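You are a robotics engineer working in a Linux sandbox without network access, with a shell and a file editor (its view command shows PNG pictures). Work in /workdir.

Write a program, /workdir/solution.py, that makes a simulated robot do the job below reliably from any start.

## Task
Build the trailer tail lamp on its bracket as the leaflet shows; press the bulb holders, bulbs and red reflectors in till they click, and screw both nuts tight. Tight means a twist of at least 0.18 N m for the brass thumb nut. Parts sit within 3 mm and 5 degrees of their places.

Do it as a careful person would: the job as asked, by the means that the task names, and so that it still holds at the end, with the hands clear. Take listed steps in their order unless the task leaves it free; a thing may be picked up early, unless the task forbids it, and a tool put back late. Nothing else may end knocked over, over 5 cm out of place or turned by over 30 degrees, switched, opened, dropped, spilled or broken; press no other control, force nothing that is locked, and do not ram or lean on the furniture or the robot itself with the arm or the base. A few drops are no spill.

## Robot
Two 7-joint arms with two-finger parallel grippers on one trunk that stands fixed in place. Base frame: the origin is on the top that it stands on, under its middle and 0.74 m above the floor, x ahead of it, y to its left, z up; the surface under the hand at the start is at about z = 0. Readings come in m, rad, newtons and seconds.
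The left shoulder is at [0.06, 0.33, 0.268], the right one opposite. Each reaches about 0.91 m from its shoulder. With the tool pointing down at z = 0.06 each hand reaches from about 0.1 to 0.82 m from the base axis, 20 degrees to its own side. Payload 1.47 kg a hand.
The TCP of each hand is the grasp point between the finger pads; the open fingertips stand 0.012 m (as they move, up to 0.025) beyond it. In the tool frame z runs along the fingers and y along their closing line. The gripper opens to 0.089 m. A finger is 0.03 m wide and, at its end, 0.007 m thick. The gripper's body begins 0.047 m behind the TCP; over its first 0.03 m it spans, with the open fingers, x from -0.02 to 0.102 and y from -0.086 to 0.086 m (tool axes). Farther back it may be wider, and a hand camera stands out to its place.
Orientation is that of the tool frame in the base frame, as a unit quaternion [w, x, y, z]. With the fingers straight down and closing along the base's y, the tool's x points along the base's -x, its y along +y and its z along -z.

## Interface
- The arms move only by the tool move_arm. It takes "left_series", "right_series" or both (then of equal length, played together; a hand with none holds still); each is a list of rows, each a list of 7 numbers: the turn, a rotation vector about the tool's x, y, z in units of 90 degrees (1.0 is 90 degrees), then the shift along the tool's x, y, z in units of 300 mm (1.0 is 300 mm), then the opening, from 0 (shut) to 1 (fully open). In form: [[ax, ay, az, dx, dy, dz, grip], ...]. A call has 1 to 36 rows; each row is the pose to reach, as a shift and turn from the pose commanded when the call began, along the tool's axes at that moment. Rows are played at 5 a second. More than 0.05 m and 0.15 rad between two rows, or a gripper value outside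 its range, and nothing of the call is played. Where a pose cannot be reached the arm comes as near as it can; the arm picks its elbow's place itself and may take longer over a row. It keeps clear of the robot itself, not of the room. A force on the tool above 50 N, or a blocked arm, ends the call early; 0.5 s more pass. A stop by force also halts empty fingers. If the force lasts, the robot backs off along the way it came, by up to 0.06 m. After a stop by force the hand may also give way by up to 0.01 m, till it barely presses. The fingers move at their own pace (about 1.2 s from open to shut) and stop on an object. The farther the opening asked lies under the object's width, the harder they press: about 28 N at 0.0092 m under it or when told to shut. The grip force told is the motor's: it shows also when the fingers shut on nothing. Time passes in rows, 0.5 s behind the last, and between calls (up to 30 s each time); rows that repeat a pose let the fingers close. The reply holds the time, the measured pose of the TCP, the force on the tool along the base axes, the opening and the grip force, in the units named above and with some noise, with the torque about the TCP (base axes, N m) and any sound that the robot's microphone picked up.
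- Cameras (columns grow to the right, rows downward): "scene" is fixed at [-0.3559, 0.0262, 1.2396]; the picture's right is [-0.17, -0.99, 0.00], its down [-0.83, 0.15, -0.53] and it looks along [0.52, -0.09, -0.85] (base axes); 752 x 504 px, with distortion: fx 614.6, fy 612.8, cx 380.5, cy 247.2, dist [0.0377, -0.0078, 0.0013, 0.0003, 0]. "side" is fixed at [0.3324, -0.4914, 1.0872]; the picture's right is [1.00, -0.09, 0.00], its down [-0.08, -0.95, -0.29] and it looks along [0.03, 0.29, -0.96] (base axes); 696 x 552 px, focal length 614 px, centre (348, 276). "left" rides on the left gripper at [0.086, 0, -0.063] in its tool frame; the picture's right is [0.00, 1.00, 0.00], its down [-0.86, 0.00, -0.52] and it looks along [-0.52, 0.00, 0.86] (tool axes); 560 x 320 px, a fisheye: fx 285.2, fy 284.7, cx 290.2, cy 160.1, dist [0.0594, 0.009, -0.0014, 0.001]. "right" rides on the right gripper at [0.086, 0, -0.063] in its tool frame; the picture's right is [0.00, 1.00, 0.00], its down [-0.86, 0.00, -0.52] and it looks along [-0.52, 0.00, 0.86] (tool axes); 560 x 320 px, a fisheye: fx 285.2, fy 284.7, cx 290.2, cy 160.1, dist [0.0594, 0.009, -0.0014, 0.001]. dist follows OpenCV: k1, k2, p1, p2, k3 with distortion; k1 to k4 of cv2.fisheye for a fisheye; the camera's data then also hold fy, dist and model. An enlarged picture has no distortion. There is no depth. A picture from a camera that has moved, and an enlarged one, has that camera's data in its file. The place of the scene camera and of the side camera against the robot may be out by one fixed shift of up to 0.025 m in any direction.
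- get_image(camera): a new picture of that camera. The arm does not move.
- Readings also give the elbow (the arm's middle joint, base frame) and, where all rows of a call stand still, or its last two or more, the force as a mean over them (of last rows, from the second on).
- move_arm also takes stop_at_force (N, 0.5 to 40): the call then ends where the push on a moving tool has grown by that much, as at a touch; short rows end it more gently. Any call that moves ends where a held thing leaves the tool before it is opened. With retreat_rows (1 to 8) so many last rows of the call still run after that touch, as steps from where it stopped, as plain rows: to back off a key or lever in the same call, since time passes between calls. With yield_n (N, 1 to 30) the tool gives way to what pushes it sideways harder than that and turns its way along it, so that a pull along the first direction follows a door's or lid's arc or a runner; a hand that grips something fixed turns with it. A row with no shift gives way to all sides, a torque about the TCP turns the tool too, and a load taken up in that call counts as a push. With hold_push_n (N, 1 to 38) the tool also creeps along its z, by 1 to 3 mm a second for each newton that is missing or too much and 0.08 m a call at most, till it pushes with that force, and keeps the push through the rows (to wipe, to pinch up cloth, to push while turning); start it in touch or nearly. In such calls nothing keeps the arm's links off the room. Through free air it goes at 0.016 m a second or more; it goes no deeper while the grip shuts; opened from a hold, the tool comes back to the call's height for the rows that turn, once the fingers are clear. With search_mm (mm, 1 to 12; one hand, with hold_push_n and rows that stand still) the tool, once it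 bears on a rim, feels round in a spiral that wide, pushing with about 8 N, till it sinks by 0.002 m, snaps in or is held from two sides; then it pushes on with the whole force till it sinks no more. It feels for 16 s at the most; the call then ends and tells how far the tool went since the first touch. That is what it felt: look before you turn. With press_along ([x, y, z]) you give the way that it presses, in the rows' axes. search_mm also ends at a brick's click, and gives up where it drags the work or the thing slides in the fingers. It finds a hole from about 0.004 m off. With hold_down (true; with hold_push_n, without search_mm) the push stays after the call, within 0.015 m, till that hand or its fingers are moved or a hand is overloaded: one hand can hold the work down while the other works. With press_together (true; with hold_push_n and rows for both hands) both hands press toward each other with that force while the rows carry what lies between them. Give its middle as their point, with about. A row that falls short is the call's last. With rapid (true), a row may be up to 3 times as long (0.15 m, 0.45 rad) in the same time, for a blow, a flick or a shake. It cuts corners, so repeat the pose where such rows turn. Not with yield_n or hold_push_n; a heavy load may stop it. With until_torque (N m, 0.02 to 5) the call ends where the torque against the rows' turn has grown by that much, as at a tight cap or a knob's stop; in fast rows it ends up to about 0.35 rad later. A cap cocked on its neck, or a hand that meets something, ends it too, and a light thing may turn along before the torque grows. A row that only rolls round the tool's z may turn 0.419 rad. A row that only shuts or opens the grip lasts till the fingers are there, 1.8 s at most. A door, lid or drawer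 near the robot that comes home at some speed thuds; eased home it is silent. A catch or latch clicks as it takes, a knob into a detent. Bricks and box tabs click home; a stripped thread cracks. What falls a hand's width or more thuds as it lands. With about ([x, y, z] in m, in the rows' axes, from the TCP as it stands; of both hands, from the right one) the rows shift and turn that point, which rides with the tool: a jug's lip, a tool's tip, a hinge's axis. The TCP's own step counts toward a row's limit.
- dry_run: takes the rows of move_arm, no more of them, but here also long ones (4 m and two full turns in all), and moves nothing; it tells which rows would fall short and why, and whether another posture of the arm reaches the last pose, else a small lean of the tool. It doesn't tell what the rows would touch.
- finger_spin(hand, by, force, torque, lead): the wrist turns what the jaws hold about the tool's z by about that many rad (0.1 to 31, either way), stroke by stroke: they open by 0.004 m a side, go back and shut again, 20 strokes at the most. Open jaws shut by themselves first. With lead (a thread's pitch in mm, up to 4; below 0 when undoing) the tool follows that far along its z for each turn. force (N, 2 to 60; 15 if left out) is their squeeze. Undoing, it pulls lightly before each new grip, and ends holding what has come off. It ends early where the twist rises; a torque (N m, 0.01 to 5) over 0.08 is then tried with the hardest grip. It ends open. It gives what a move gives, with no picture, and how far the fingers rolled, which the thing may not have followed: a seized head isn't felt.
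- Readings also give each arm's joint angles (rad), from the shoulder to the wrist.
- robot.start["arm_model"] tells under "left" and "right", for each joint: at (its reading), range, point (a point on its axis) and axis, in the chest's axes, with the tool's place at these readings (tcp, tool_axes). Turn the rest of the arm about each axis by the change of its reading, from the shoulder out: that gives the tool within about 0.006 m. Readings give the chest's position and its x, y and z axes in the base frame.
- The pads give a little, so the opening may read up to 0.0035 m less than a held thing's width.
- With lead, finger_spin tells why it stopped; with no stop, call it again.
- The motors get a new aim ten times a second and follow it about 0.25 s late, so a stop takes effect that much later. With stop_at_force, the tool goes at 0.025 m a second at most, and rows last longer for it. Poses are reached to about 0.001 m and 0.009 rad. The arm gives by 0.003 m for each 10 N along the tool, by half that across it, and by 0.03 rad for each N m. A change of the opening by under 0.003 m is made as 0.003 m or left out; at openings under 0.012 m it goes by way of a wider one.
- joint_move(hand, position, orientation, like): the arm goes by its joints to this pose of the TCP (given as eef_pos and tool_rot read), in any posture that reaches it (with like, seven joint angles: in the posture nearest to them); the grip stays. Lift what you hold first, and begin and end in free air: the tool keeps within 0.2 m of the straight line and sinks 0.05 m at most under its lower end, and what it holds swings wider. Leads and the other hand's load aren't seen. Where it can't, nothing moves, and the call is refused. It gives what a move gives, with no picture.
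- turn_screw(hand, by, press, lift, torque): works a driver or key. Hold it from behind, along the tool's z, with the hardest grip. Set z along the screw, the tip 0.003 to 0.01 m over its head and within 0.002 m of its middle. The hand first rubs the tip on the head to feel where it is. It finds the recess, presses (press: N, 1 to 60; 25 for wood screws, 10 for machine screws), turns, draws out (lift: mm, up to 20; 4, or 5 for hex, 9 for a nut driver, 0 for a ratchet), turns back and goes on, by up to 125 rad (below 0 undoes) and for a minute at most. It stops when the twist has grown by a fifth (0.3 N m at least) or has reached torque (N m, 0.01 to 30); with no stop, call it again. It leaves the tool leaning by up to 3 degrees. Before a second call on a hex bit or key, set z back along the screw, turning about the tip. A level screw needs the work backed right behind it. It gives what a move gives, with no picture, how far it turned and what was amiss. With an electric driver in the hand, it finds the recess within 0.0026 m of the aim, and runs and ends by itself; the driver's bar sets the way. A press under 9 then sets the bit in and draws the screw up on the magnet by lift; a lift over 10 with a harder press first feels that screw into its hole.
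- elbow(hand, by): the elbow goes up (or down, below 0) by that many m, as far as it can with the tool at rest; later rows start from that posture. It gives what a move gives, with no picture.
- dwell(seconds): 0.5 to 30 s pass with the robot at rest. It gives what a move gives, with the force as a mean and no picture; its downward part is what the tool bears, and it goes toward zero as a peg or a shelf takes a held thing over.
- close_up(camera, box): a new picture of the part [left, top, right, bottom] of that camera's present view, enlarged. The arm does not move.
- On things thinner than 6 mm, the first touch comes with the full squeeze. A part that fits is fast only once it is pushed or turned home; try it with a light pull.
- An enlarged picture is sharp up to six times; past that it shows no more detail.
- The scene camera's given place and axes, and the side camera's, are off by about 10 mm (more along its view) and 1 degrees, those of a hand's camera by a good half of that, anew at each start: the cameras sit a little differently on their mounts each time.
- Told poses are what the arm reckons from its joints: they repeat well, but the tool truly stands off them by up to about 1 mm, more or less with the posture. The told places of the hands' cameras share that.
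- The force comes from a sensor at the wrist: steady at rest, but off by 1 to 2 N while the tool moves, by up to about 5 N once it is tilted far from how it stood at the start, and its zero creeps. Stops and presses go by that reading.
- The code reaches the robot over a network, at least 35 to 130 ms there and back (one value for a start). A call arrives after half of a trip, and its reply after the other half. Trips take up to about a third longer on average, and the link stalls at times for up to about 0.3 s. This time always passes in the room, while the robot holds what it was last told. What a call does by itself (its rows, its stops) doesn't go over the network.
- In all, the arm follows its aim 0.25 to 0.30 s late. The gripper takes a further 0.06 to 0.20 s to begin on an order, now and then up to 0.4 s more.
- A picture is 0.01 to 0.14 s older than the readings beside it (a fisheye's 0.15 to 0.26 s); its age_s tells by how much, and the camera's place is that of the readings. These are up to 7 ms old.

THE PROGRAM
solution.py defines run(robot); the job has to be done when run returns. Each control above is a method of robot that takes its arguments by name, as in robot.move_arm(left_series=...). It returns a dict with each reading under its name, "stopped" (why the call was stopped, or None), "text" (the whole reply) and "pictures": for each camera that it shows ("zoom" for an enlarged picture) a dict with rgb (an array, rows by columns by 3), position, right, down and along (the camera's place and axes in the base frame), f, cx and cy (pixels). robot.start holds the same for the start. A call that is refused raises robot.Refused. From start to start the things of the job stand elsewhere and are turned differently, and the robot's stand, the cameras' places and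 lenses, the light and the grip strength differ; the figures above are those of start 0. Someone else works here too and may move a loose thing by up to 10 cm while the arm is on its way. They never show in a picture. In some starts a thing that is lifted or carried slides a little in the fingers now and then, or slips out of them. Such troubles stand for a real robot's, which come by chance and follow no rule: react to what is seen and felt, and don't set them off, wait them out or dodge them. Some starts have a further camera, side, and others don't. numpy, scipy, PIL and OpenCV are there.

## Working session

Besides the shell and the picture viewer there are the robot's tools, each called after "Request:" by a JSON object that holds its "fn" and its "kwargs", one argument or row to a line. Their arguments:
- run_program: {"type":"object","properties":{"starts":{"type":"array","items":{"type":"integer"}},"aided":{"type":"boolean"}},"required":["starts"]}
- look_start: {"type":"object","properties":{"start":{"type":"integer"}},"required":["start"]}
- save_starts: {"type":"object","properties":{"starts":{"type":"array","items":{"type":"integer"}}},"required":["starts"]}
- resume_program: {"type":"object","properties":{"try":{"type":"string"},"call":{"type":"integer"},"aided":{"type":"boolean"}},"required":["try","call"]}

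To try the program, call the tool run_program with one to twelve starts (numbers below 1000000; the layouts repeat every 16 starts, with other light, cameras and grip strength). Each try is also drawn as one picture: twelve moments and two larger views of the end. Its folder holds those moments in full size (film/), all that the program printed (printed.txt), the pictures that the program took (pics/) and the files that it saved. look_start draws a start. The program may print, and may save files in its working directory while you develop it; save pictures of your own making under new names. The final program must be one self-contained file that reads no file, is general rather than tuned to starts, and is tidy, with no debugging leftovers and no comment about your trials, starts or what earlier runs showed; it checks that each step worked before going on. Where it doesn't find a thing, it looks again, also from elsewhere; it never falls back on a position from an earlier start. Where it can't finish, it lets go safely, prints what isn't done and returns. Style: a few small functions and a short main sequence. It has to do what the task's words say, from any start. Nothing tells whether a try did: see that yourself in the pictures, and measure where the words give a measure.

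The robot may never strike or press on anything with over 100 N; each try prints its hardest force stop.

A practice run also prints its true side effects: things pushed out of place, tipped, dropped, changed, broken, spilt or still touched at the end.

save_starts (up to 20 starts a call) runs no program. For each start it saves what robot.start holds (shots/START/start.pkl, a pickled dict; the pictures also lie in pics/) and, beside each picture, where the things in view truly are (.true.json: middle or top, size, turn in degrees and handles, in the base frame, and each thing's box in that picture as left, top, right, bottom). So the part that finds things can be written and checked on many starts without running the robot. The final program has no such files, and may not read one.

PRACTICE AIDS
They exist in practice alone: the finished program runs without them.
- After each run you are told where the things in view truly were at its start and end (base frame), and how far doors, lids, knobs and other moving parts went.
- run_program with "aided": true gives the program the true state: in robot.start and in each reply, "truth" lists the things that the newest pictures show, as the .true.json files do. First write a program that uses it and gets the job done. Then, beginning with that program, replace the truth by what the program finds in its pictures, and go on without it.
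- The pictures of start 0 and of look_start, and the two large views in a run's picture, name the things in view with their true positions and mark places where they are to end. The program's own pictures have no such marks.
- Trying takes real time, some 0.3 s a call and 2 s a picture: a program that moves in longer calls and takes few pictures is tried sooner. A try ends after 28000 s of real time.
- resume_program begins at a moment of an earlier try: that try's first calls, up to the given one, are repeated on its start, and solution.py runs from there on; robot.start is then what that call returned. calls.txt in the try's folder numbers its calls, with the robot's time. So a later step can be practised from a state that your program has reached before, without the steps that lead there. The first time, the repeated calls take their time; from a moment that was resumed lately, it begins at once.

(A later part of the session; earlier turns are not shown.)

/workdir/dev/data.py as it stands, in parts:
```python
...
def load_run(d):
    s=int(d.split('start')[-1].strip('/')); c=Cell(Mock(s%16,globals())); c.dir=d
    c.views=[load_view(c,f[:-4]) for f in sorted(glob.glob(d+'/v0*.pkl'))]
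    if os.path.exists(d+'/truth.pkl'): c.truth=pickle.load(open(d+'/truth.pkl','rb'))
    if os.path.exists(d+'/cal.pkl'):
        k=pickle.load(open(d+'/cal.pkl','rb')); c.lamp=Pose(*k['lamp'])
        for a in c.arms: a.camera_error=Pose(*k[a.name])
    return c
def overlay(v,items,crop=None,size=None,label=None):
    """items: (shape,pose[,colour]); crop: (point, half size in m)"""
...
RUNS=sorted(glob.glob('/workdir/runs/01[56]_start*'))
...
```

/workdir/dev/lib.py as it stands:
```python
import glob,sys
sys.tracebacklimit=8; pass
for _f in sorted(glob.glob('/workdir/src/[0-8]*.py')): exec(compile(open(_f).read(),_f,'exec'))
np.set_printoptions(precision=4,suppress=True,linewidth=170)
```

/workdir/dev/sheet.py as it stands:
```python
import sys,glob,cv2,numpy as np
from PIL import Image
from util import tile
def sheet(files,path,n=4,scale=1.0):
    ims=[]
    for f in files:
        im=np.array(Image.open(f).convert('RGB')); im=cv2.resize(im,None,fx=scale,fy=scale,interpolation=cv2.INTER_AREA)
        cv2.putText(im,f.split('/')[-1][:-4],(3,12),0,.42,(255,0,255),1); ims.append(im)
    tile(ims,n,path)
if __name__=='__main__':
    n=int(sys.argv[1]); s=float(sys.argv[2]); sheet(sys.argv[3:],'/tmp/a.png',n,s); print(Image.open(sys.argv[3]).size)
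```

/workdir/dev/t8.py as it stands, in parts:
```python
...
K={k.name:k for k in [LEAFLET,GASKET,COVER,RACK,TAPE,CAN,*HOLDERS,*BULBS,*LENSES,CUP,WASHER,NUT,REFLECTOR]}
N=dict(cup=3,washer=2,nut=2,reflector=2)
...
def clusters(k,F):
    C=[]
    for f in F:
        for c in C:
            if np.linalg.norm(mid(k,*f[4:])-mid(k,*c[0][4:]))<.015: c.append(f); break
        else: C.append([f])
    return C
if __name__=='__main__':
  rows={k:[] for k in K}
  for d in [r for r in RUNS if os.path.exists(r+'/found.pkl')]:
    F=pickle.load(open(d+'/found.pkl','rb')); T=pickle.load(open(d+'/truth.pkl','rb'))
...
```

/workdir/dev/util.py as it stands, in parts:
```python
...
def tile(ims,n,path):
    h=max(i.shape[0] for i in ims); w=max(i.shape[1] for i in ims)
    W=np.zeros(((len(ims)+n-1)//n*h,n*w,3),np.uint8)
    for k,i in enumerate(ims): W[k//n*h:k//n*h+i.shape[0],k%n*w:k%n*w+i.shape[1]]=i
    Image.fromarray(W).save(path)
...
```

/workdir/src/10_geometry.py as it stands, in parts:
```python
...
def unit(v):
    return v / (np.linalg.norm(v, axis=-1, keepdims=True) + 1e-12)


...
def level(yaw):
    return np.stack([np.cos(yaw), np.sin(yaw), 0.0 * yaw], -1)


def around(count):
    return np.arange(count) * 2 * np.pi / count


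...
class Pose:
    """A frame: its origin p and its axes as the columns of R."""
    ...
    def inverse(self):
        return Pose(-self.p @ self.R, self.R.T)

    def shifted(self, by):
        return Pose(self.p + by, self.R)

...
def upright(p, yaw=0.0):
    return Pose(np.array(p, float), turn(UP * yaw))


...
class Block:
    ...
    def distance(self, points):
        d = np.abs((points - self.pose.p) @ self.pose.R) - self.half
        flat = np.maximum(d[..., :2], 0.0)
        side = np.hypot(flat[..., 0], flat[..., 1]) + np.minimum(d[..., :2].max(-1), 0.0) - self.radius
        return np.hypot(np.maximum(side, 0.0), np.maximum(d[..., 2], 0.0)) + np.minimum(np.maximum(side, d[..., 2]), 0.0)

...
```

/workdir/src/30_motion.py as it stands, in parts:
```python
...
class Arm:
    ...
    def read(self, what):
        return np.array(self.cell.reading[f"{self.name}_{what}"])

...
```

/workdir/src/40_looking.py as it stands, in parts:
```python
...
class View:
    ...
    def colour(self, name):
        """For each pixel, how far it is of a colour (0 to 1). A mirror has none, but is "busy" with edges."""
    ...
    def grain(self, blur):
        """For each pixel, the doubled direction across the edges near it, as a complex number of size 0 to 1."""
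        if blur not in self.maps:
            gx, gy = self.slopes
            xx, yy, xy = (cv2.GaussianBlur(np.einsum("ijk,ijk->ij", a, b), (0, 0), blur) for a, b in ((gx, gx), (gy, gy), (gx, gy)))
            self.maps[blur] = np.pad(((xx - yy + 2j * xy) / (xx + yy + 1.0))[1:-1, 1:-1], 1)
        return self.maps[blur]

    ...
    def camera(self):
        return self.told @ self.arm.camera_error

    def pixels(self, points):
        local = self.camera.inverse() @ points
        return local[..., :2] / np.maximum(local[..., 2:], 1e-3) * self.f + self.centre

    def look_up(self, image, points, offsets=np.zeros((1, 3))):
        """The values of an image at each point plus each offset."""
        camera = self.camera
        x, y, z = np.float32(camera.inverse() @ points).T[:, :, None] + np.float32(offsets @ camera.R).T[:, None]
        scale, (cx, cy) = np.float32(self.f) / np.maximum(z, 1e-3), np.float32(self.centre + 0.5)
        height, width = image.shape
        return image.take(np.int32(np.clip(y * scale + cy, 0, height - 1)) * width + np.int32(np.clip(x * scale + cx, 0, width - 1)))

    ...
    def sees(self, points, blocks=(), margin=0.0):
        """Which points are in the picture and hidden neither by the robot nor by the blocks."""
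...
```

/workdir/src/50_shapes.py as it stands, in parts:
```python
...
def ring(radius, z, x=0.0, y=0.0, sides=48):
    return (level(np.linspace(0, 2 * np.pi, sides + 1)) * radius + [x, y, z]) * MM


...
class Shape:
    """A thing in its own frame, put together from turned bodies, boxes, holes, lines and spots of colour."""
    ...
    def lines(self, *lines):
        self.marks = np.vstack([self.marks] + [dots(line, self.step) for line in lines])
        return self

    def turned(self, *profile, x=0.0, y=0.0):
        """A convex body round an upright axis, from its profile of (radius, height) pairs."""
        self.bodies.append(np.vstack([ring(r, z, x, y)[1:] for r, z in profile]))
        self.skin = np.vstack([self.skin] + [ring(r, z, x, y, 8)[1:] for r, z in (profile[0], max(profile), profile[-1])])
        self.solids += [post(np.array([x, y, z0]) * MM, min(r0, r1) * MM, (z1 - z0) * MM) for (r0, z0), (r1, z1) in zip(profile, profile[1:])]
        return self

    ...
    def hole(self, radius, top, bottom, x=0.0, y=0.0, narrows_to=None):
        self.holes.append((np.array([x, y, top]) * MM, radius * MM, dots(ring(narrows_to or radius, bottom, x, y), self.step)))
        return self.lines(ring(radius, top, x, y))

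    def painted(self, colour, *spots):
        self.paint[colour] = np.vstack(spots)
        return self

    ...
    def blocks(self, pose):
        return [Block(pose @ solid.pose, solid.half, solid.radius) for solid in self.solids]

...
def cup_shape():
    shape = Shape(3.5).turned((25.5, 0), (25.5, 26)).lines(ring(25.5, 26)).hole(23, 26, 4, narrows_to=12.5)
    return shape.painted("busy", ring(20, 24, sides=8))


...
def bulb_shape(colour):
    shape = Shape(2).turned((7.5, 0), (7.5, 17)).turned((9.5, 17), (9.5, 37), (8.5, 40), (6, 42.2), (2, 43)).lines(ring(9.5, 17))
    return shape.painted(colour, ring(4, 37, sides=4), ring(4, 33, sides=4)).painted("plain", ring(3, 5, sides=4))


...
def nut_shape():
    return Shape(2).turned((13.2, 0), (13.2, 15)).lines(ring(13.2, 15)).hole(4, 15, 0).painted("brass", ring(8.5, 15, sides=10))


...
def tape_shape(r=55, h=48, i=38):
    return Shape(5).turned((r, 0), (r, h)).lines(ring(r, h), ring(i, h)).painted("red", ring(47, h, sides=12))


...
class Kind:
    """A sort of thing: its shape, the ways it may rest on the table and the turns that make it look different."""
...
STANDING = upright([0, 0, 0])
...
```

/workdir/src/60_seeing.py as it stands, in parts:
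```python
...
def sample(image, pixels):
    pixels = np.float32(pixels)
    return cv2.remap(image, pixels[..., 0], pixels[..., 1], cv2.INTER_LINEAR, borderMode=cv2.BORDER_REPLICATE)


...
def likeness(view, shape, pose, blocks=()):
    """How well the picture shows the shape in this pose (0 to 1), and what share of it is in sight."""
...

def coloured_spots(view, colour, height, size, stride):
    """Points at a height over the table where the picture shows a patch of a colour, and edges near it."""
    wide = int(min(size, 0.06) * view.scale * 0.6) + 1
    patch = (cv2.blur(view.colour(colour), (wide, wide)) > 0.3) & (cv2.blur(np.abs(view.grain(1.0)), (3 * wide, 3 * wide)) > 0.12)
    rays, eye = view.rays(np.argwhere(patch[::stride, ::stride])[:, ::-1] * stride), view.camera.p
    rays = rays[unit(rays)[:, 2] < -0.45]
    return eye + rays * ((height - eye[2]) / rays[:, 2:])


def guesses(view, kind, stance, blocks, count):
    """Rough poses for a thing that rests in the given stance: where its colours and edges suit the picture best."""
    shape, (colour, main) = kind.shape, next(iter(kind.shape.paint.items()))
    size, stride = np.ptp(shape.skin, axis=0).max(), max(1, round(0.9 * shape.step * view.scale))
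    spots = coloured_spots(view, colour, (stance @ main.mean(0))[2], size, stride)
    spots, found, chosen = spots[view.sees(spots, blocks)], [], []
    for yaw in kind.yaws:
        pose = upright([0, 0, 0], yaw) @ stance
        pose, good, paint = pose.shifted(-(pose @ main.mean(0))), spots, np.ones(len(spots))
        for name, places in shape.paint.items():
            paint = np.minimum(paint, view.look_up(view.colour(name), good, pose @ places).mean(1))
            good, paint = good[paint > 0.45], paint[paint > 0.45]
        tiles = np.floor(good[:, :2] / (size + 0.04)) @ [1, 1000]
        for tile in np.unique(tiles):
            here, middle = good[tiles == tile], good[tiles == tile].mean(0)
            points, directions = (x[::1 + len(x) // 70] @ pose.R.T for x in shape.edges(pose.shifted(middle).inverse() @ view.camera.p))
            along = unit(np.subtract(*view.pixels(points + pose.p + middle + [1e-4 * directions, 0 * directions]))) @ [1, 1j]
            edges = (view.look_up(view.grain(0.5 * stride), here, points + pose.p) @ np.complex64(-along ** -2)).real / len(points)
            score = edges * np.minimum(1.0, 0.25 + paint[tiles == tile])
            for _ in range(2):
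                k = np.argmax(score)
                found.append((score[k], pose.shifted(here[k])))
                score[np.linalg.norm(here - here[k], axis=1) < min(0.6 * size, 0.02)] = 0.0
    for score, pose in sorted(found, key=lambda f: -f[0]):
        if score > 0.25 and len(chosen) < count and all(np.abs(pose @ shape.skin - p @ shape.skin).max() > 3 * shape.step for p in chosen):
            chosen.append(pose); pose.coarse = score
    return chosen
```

View /workdir/start0/pics/000_scene.png

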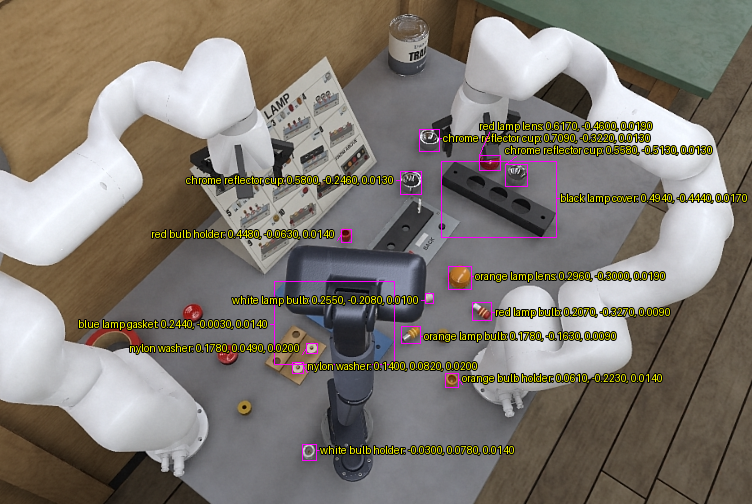

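```bash
cd /workdir/dev; python3 sheet.py 4 0.72 ../runs/016_start34/v00{03,12,15,21,24,27,41,44,47,50,53,56}*.png
```

```text
(560, 560)
```

View /tmp/a.png

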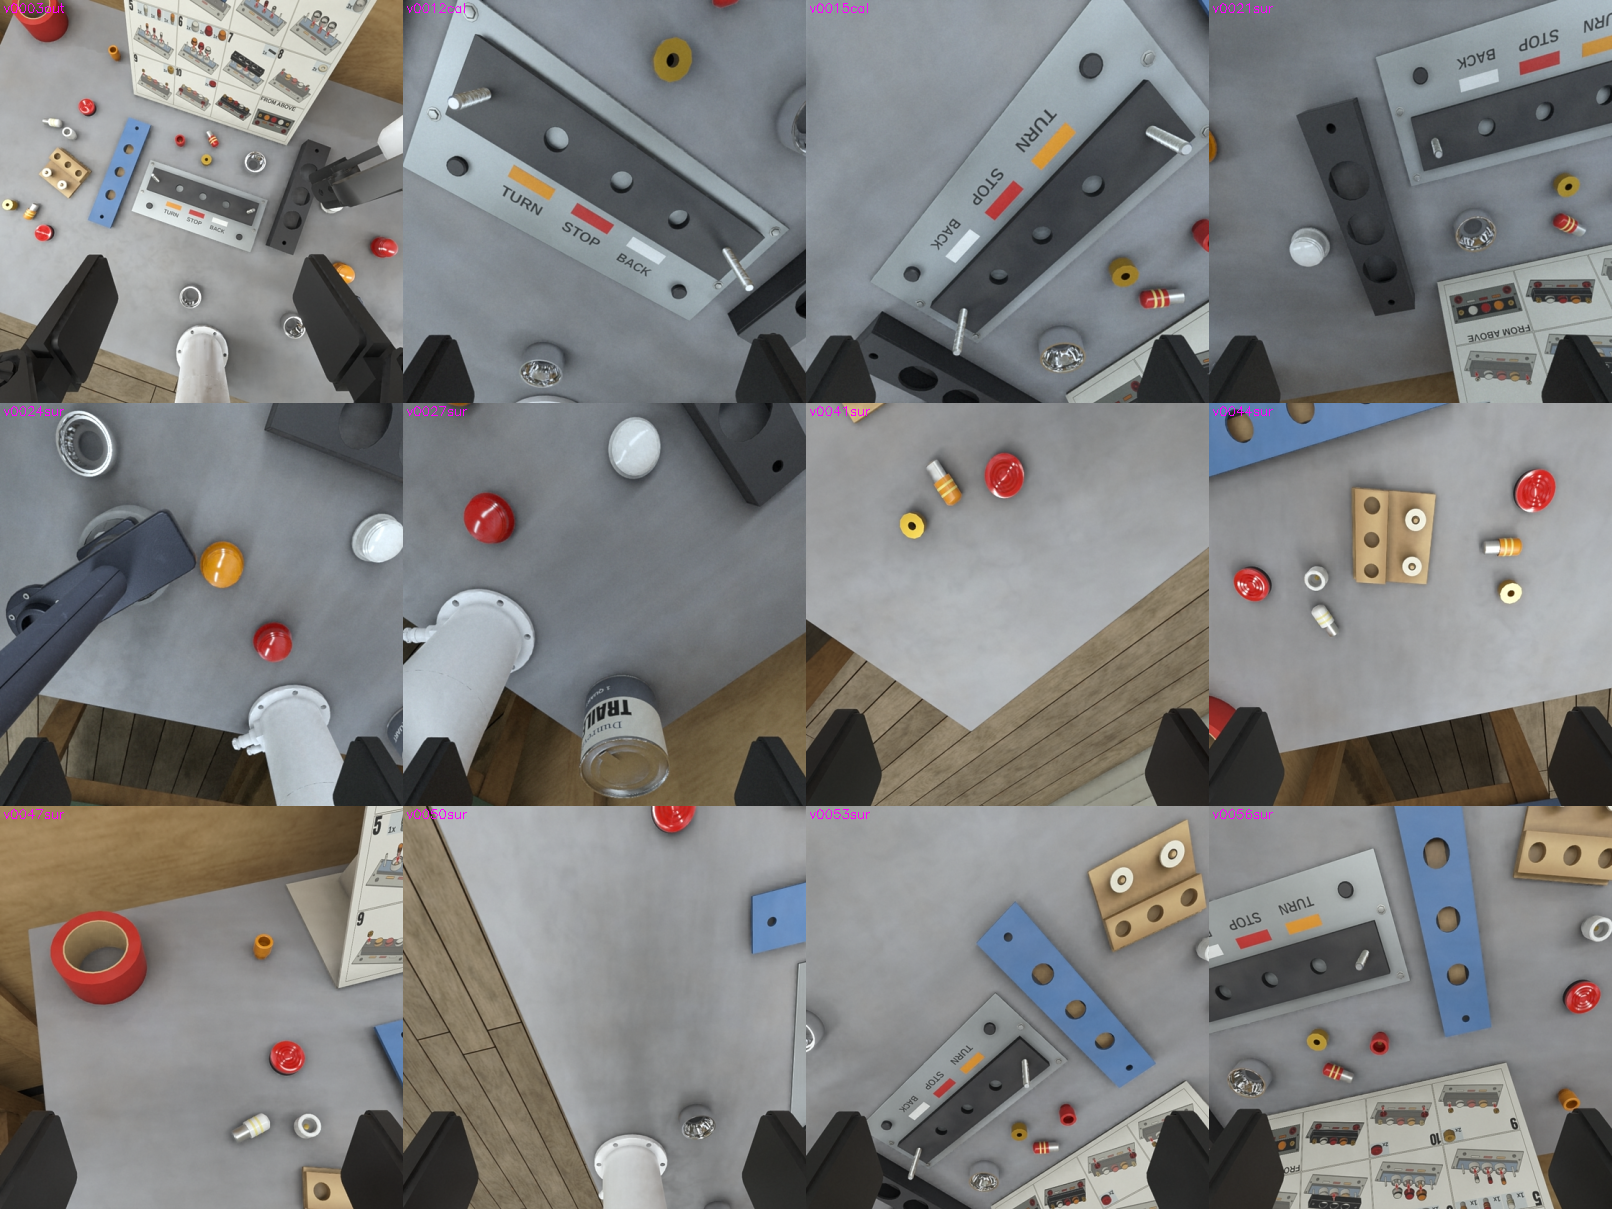

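```bash
cd /workdir/dev; export OMP_NUM_THREADS=1 OPENBLAS_NUM_THREADS=1; cat > t10.py <<'E'
exec(open('data.py').read()); import time,resource
resource.setrlimit(resource.RLIMIT_AS,(3<<30,3<<30))
c=load_run('/workdir/runs/016_start36'); blocks=BRACKET.shape.blocks(c.lamp)
for kind in [LEAFLET,GASKET,COVER,RACK,TAPE,CAN,*HOLDERS,*BULBS,*LENSES,CUP,WASHER,NUT,REFLECTOR]:
    T=[]
    for v in c.views:
        t=time.time(); g=guesses(v,kind,kind.stances[0],blocks,3); T.append(round(time.time()-t,1))
    print(kind.name,sum(T),max(T),flush=True)
E
timeout 300 python3 t10.py 2>&1 | tail -32
```

```text
leaflet 6.9 1.7
gasket 0.30000000000000004 0.1
cover 5.3 1.6
rack 8.3 4.9
tape 0.0 0.0
can 1.2 0.7
orange holder 0.1 0.1
red holder 0.0 0.0
white holder 0.5 0.1
orange bulb 1.8 0.5
red bulb 1.3 0.2
white bulb 9.3 1.1
orange lens 0.1 0.1
red lens 0.0 0.0
white lens 0.2 0.1
cup 1.9 0.7
washer 0.4 0.1
nut 0.0 0.0
reflector 0.0 0.0
```

```bash
cd /workdir/dev; export OMP_NUM_THREADS=1 OPENBLAS_NUM_THREADS=1; cat > t11.py <<'E'
exec(open('data.py').read()); import sys
# crops of true things of a name, nearest views
ims=[]
for d in RUNS[:int(sys.argv[2])]:
    c=load_run(d)
    for t in c.truth:
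        if sys.argv[1] in t['name'] and not(sys.argv[1]=='bulb' and 'holder' in t['name']):
            p=np.array(t['centre']); V=[v for v in c.views if v.sees(p+.03*level(around(6))).all()]
            V.sort(key=lambda v:np.linalg.norm(v.camera.p-p))
            for v in V[:1]: ims.append(overlay(v,[],(p,float(sys.argv[3])),200,d[-2:]+' '+v.name))
tile(ims[:40],8,'/tmp/a.png')
E
timeout 300 python3 t11.py bulb 11 .035 2>&1 | tail; cp /tmp/a.png /tmp/b.png;  timeout 300 python3 t11.py cup 11 .04 2>&1 | tail
```

```text
(no output)
```

View /tmp/b.png

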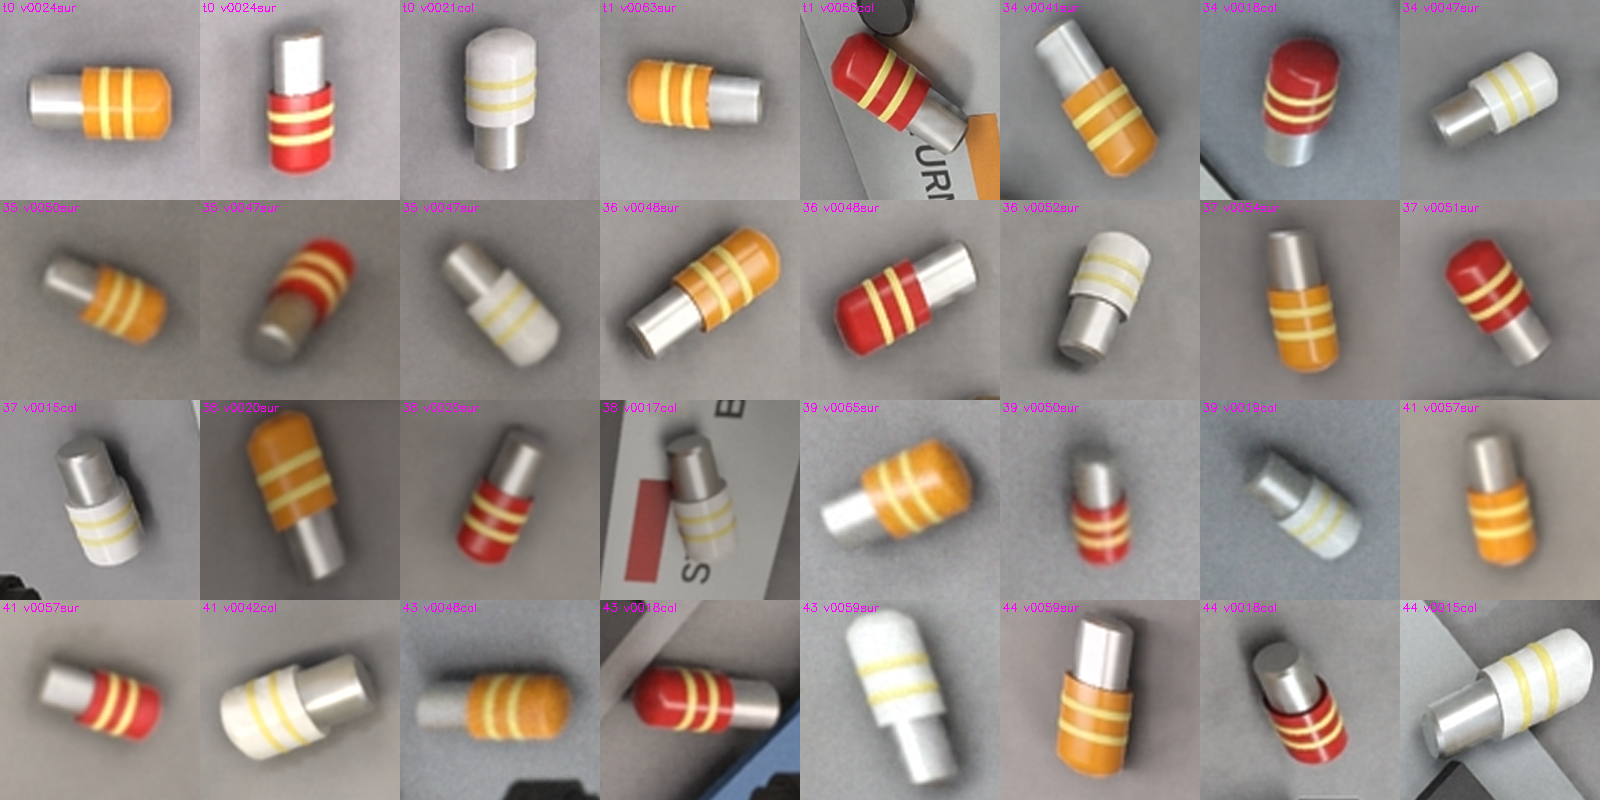

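View /tmp/a.png

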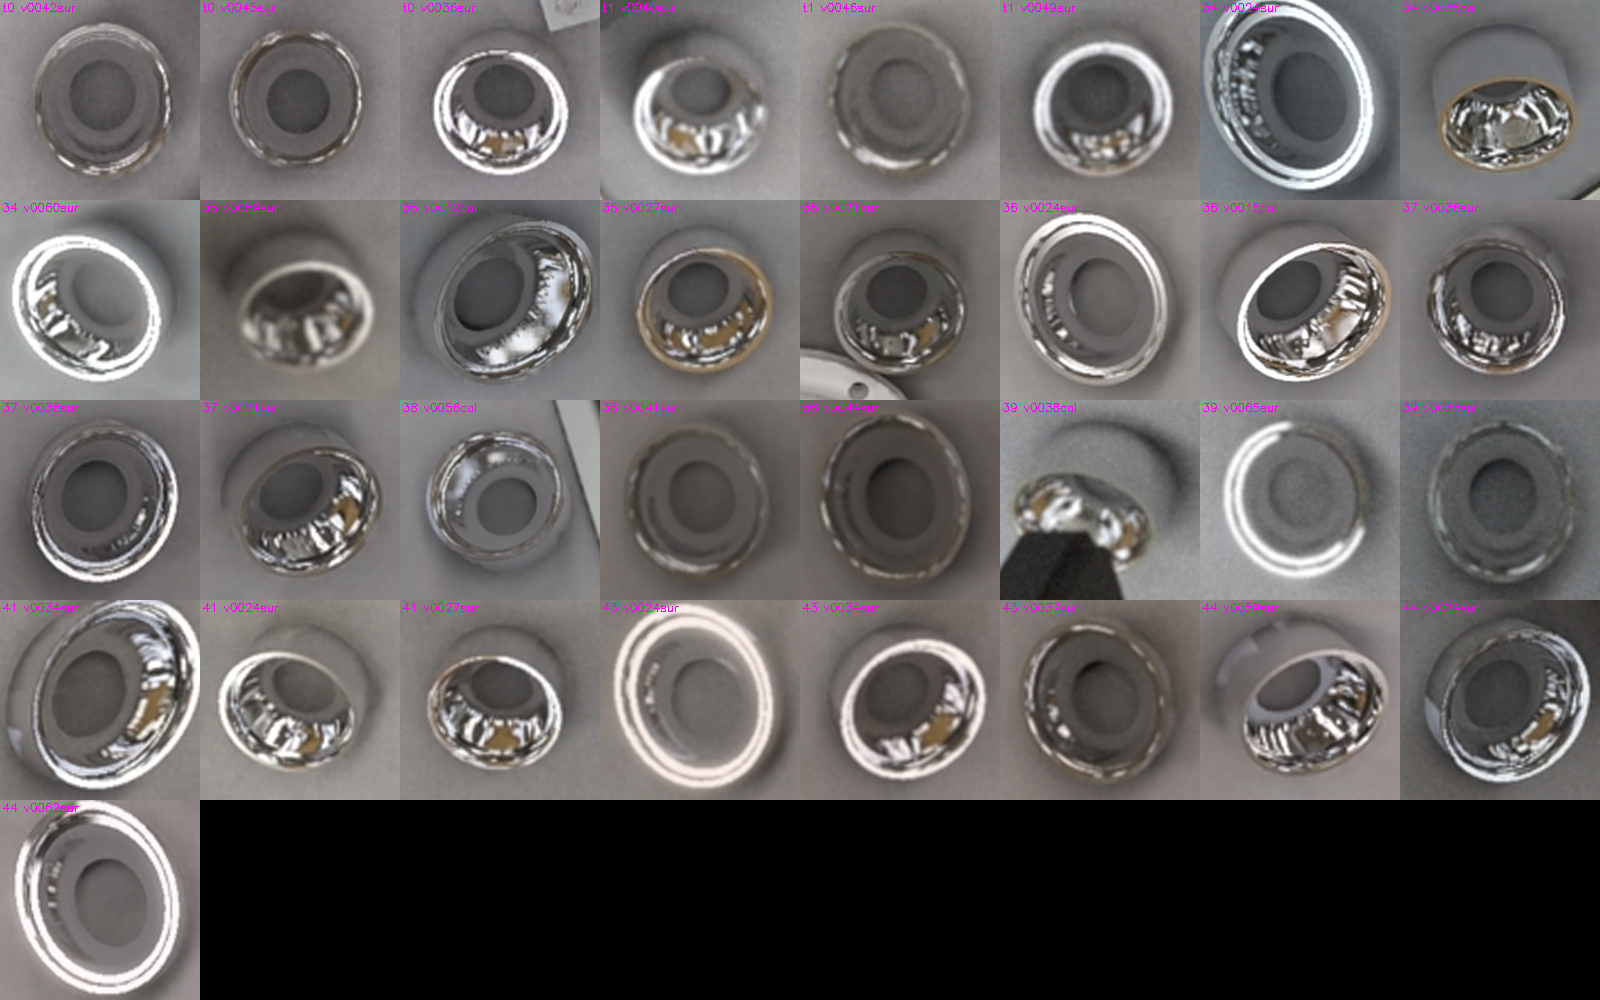

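```bash
cd /workdir/dev; export OMP_NUM_THREADS=1 OPENBLAS_NUM_THREADS=1; cat > t12.py <<'E'
exec(open('t8.py').read().split("if __name__")[0])
# edge response over (r,z) of turned things
def response(v,pose,R,Z):
    a=around(40); r,z=np.meshgrid(R,Z); P=pose@np.stack([r[...,None]*np.cos(a),r[...,None]*np.sin(a),z[...,None]+0*a],-1); D=level(a+np.pi/2)@pose.R.T
    at=v.pixels(P); al=unit(v.pixels(P+1e-4*D)-at); sh=at.shape
    gx,gy=(sample(s,at.reshape(sh[0],-1,2)).reshape(*sh[:3],3) for s in v.slopes)
    s=np.linalg.norm(gx*al[...,1:]-gy*al[...,:1],axis=-1); t=np.linalg.norm(gx*al[...,:1]+gy*al[...,1:],axis=-1)
    return (np.sqrt(s)-np.sqrt(t)).mean(-1)
names=dict(cup=(30,32),tape=(70,80),can=(65,150),reflector=(24,20),nut=(16,20),washer=(14,8)); names.update({'orange lens':(30,42),'red holder':(15,32),'orange bulb':(13,48)})
A={k:0 for k in names}; n={k:0 for k in names}
for d in [r for r in RUNS if os.path.exists(r+'/found.pkl')]:
    c=load_run(d); F=pickle.load(open(d+'/found.pkl','rb'))
    for k,(rm,zm) in names.items():
        poses=[Pose(*cl[0][4:]) for cl in clusters(k,F[k])[:N.get(k,1)] if cl[0][0]>.5]
        if k=='cup': poses=[upright(np.array(t['centre'])*[1,1,0]) for t in c.truth if 'cup' in t['name']]
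        for pose in poses:
            V=[v for v in c.views if v.sees(pose@K[k].shape.skin).all() and np.linalg.norm(v.camera.p-pose.p)<(.75 if k=='can' else .47)]
            if not V: continue
            if k!='cup': pose=fit(V,K[k].shape,pose,[.005,.005,.001,.001,.001,.1],[.002,.001,.001])
            for v in V: A[k]=A[k]+response(v,pose,np.linspace(.001,rm,rm*0+150)*MM,np.linspace(zm,-3,int(150*(zm+3)/rm))*MM); n[k]+=1
ims=[]
for k,(rm,zm) in names.items():
    if not n[k]: continue
    a=A[k]/n[k]; im=cv2.applyColorMap(np.uint8(np.clip(a/a.max(),0,1)*255),cv2.COLORMAP_JET)[...,::-1]; s=2 if zm/rm<1.7 else 1; im=cv2.resize(im,None,fx=s,fy=s).copy()
    cv2.putText(im,k,(2,11),0,.4,(255,255,255),1); ims.append(im)
    pk=np.argwhere((a==cv2.dilate(a,np.ones((9,9))))&(a>.25*a.max())); print(k,n[k],[(round(j*rm/149,1),round(zm-i*(zm+3)/(len(a)-1),1),round(float(a[i,j]),2)) for i,j in sorted(pk.tolist(),key=lambda p:-a[p[0],p[1]])[:8]])
tile(ims,4,'/tmp/a.png')
E
timeout 500 python3 t12.py 2>&1 | tail; for r in 36 39 45; do ls ../runs/016_start$r | grep -c png; done
```

```text
cup 76 [(25.8, 26.6, 1.67), (23.2, 26.4, 1.29), (20.3, 21.1, 1.27), (12.3, 4.0, 1.08), (30.0, 10.1, 0.78), (29.6, 3.8, 0.69), (24.8, 6.3, 0.68), (20.1, -3.0, 0.67)]
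can 10 [(53.2, 124.8, 1.59), (52.8, 47.4, 1.3), (53.2, 119.1, 1.27), (41.0, 121.7, 1.26), (48.4, 129.6, 1.13), (47.1, 39.2, 1.11), (49.3, 114.8, 1.1), (30.5, 123.1, 0.85)]
reflector 44 [(20.1, 11.3, 2.65), (21.9, 4.5, 1.78), (15.3, 13.2, 1.05)]
nut 69 [(4.1, 15.6, 1.9), (12.8, 15.6, 1.5), (16.0, 6.8, 0.87), (15.5, 0.7, 0.82)]
washer 44 [(4.4, 2.3, 3.98), (11.1, 2.2, 3.66), (1.9, 5.2, 2.22)]
orange lens 25 [(22.1, 26.5, 1.59), (25.8, 9.5, 1.59), (19.1, 33.6, 1.15)]
red holder 29 [(7.9, 27.7, 2.47), (11.9, 27.6, 2.06), (2.9, 16.7, 0.99), (11.9, 10.9, 0.99), (12.8, 16.3, 0.9), (12.6, 15.2, 0.9), (10.5, 3.5, 0.84)]
orange bulb 15 [(0.0, 43.3, 0.69), (1.0, 43.2, 0.68), (8.7, 16.8, 0.66), (4.2, 42.8, 0.65), (8.3, 24.4, 0.59), (1.0, 24.4, 0.59), (1.1, 17.0, 0.56), (0.0, 21.6, 0.56)]
21
21
21
```

View /tmp/a.png

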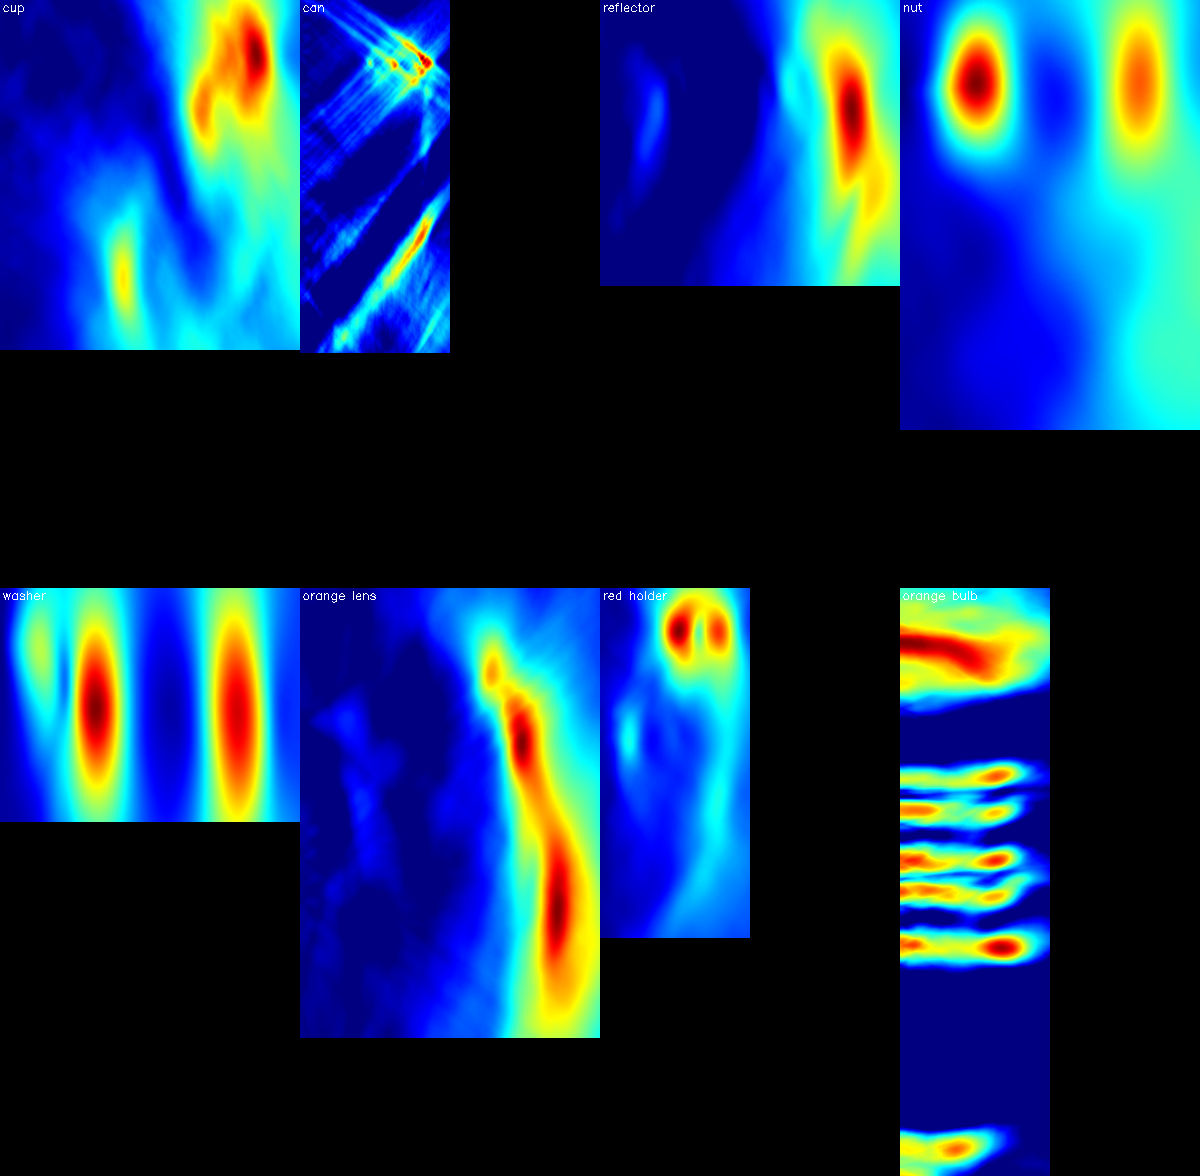

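```bash
cd /workdir/dev; export OMP_NUM_THREADS=1 OPENBLAS_NUM_THREADS=1; python3 - <<'E'
import re
p='/workdir/src/50_shapes.py'; s=open(p).read()
s=s.replace('''    shape = Shape(3.5).turned((25.5, 0), (25.5, 26)).lines(ring(25.5, 26)).hole(23, 26, 4, narrows_to=12.5)
    return shape.painted("busy", ring(20, 24, sides=8))''','''    shape = Shape(3).turned((25.5, 0), (25.5, 26), outline=False).lines(ring(25.5, 26)).hole(23, 26, 4, narrows_to=12.4)
    return shape.painted("busy", ring(23, 26, sides=8))''')
s=s.replace('''    def turned(self, *profile, x=0.0, y=0.0):
        """A convex body round an upright axis, from its profile of (radius, height) pairs."""
        self.bodies.append(np.vstack([ring(r, z, x, y)[1:] for r, z in profile]))
''','''    def turned(self, *profile, x=0.0, y=0.0, outline=True):
        """A convex body round an upright axis, from its profile of (radius, height) pairs."""
        self.bodies += [np.vstack([ring(r, z, x, y)[1:] for r, z in profile])] * outline
''')
s=s.replace('''(2, 43)).lines(ring(9.5, 17))
    return shape.painted(colour, ring(4, 37, sides=4), ring(4, 33, sides=4)).painted("plain", ring(3, 5, sides=4))''','''(2, 43))
    shape.lines(*[ring(9.5, z) for z in (17, 22, 24.4, 29, 31.5)])
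    return shape.painted(colour, ring(4, 38, sides=4), ring(4, 35, sides=4)).painted("plain", ring(3, 5, sides=4))''')
s=s.replace('turned((13.2, 0), (13.2, 15)).lines(ring(13.2, 15)).hole(4, 15, 0).painted("brass", ring(8.5, 15, sides=10))','turned((12.9, 0), (12.9, 16)).lines(ring(12.9, 16)).hole(4.1, 16, 0).painted("brass", ring(8.5, 16, sides=10))')
open(p,'w').write(s)
E
cat > t13.py <<'E'
exec(open('data.py').read())
ims=[]
for d in RUNS[2:8]:
    c=load_run(d); p=c.lamp@[-.57,.32,.03]; V=[v for v in c.views if v.sees(p+.05*level(around(6))).all()]
    for v in V[-2:]:
        best=(0,)
        for r in (50,53,56,59,62,65):
            for h in (40,50,60):
                k=Kind('t',tape_shape(r,h,r*.68))
                for g in guesses(v,k,STANDING,(),1):
                    g=fit([v],k.shape,g,[.01,.01,1e-4,.001,.001,.001],[.006,.004,.002]); s=likeness(v,k.shape,g)[0]
                    if s>best[0]: best=(s,r,h,g,k)
        print(d[-2:],v.name,best[:3],best[0] and c.lamp.inverse()@best[3].p); ims.append(overlay(v,[(best[4].shape,best[3])] if best[0] else [],(p,.1),260))
tile(ims,6,'/tmp/a.png')
E
timeout 500 python3 t13.py 2>&1 | tail -20
```

```text
34 v0047sur (np.float64(0.27174404588747764), 50, 40) [-0.5445  0.2799  0.    ]
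35 v0047sur (np.float64(0.2727676261783043), 50, 40) [-0.5359  0.2836  0.    ]
36 v0048sur (np.float64(0.23680044214361434), 50, 40) [-0.5258  0.2896  0.    ]
37 v0003out (np.float64(0.26989007152409267), 50, 40) [-0.5284  0.284   0.    ]
37 v0057sur (np.float64(0.26839622060480667), 50, 40) [-0.5308  0.2886  0.    ]
38 v0006out (np.float64(0.24935070745566215), 50, 60) [-0.4949  0.2896  0.    ]
38 v0067sur (np.float64(0.2642409102662424), 50, 40) [-0.5309  0.2882  0.    ]
39 v0053sur (0,) 0
```

View /tmp/a.png

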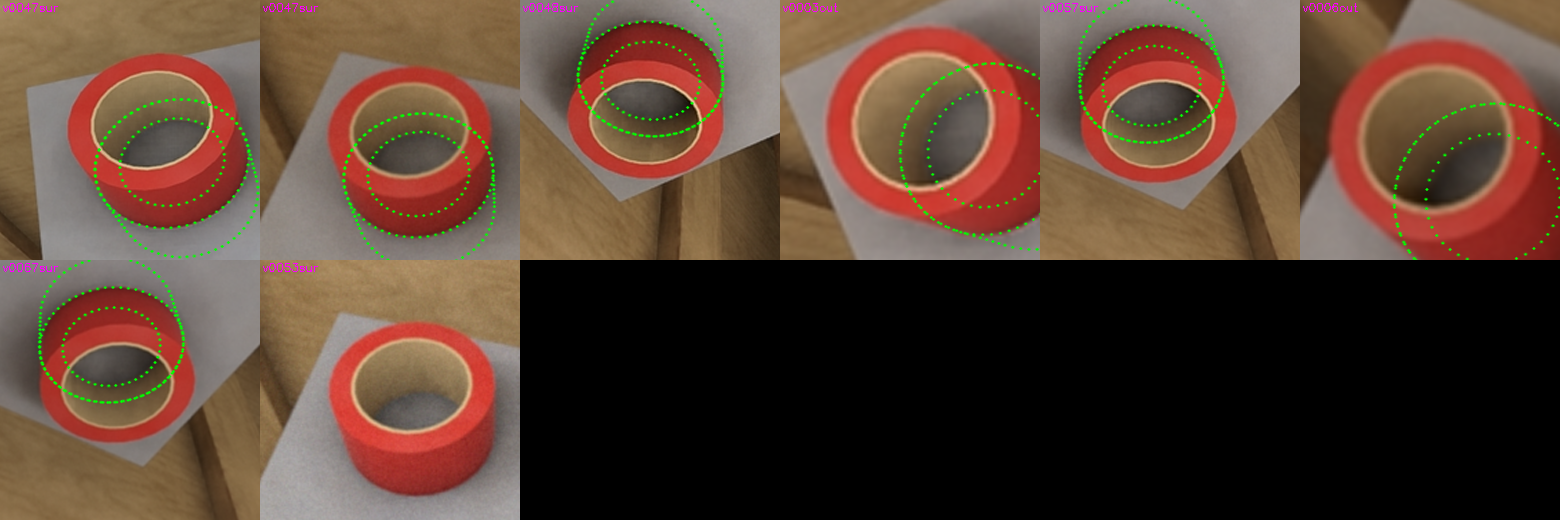

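```bash
cd /workdir/dev; export OMP_NUM_THREADS=1 OPENBLAS_NUM_THREADS=1; python3 - <<'E'
p='/workdir/src/60_seeing.py'; s=open(p).read()
i=s.index('def coloured_spots')
s=s[:i]+'''def coloured_spots(view, colour, height, size, stride):
    """Points at a height over the table where the picture shows a colour, and edges within some distance."""
    wide = int(size * view.scale) + 1
    patch = cv2.dilate(view.colour(colour), np.ones((2 * stride + 1,) * 2)) > 0.5
    patch &= cv2.blur(np.abs(view.grain(1.0)), (wide, wide)) > 0.12
    rays, eye = view.rays(np.argwhere(patch[::stride, ::stride])[:, ::-1] * stride), view.camera.p
    rays = rays[unit(rays)[:, 2] < -0.45]
    return eye + rays * ((height - eye[2]) / rays[:, 2:])


def guesses(view, kind, stance, blocks, count, within=None):
    """Rough poses for a thing that rests in the given stance: where its colours and edges suit the picture best."""
    shape, (colour, main) = kind.shape, next(iter(kind.shape.paint.items()))
    size, stride = np.ptp(shape.skin, axis=0).max(), max(1, round(0.9 * shape.step * view.scale))
    anchor = main[np.argmin(np.linalg.norm(main - main.mean(0), axis=1))]
    spots = coloured_spots(view, colour, (stance @ anchor)[2], min(2 * size, 0.11), stride)
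    spots = spots if within is None else spots[within.distance(spots) < 0]
    spots, found, chosen = spots[view.sees(spots, blocks)], [], []
    for yaw in kind.yaws:
        pose = upright([0, 0, 0], yaw) @ stance
        pose, good, paint = pose.shifted(-(pose @ anchor)), spots, np.ones(len(spots))
        for name, places in shape.paint.items():
            paint = np.minimum(paint, view.look_up(view.colour(name), good, pose @ places).mean(1))
            good, paint = good[paint > 0.45], paint[paint > 0.45]
        tiles = np.floor(good[:, :2] / (size + 0.04)) @ [1, 1000]
        for tile in np.unique(tiles):
            here, middle = good[tiles == tile], good[tiles == tile].mean(0)
            points, directions = (x[::1 + len(x) // 70] @ pose.R.T for x in shape.edges(pose.shifted(middle).inverse() @ view.camera.p))
            along = unit(np.subtract(*view.pixels(points + pose.p + middle + [1e-4 * directions, 0 * directions]))) @ [1, -1j]
            edges = (view.look_up(view.grain(0.5 * stride), here, points + pose.p) @ np.complex64(-along ** 2)).real / (len(points) + 1)
            score = edges * np.minimum(1.0, 0.25 + paint[tiles == tile])
            for _ in range(2):
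                k = np.argmax(score)
                found.append((score[k], pose.shifted(here[k])))
                score[np.linalg.norm(here - here[k], axis=1) < min(0.6 * size, 0.02)] = 0.0
    for score, pose in sorted(found, key=lambda f: -f[0]):
        if score > 0.25 and len(chosen) < count and all(np.abs(pose @ shape.skin - p @ shape.skin).max() > 3 * shape.step for p in chosen):
            chosen.append(pose)
    return chosen
'''
open(p,'w').write(s)
E
timeout 500 python3 t13.py 2>&1 | tail -20
```

```text
34 v0047sur (np.float64(0.8374159510107114), 56, 40) [-0.5522  0.3169  0.0001]
35 v0047sur (np.float64(0.8257975556833187), 56, 40) [-0.5531  0.3164  0.    ]
36 v0048sur (np.float64(0.8451463605701788), 56, 40) [-0.555   0.3133  0.0001]
37 v0003out (np.float64(0.9235186562194612), 53, 50) [-0.5495  0.3081  0.0001]
37 v0057sur (np.float64(0.8480868449890089), 56, 40) [-0.554   0.3143  0.    ]
38 v0006out (np.float64(0.9115239648729658), 53, 50) [-0.5457  0.3091  0.0001]
38 v0067sur (np.float64(0.8425791995210211), 56, 40) [-0.5541  0.3156  0.    ]
39 v0053sur (np.float64(0.7990120727211021), 53, 60) [-0.5446  0.3024 -0.    ]
```

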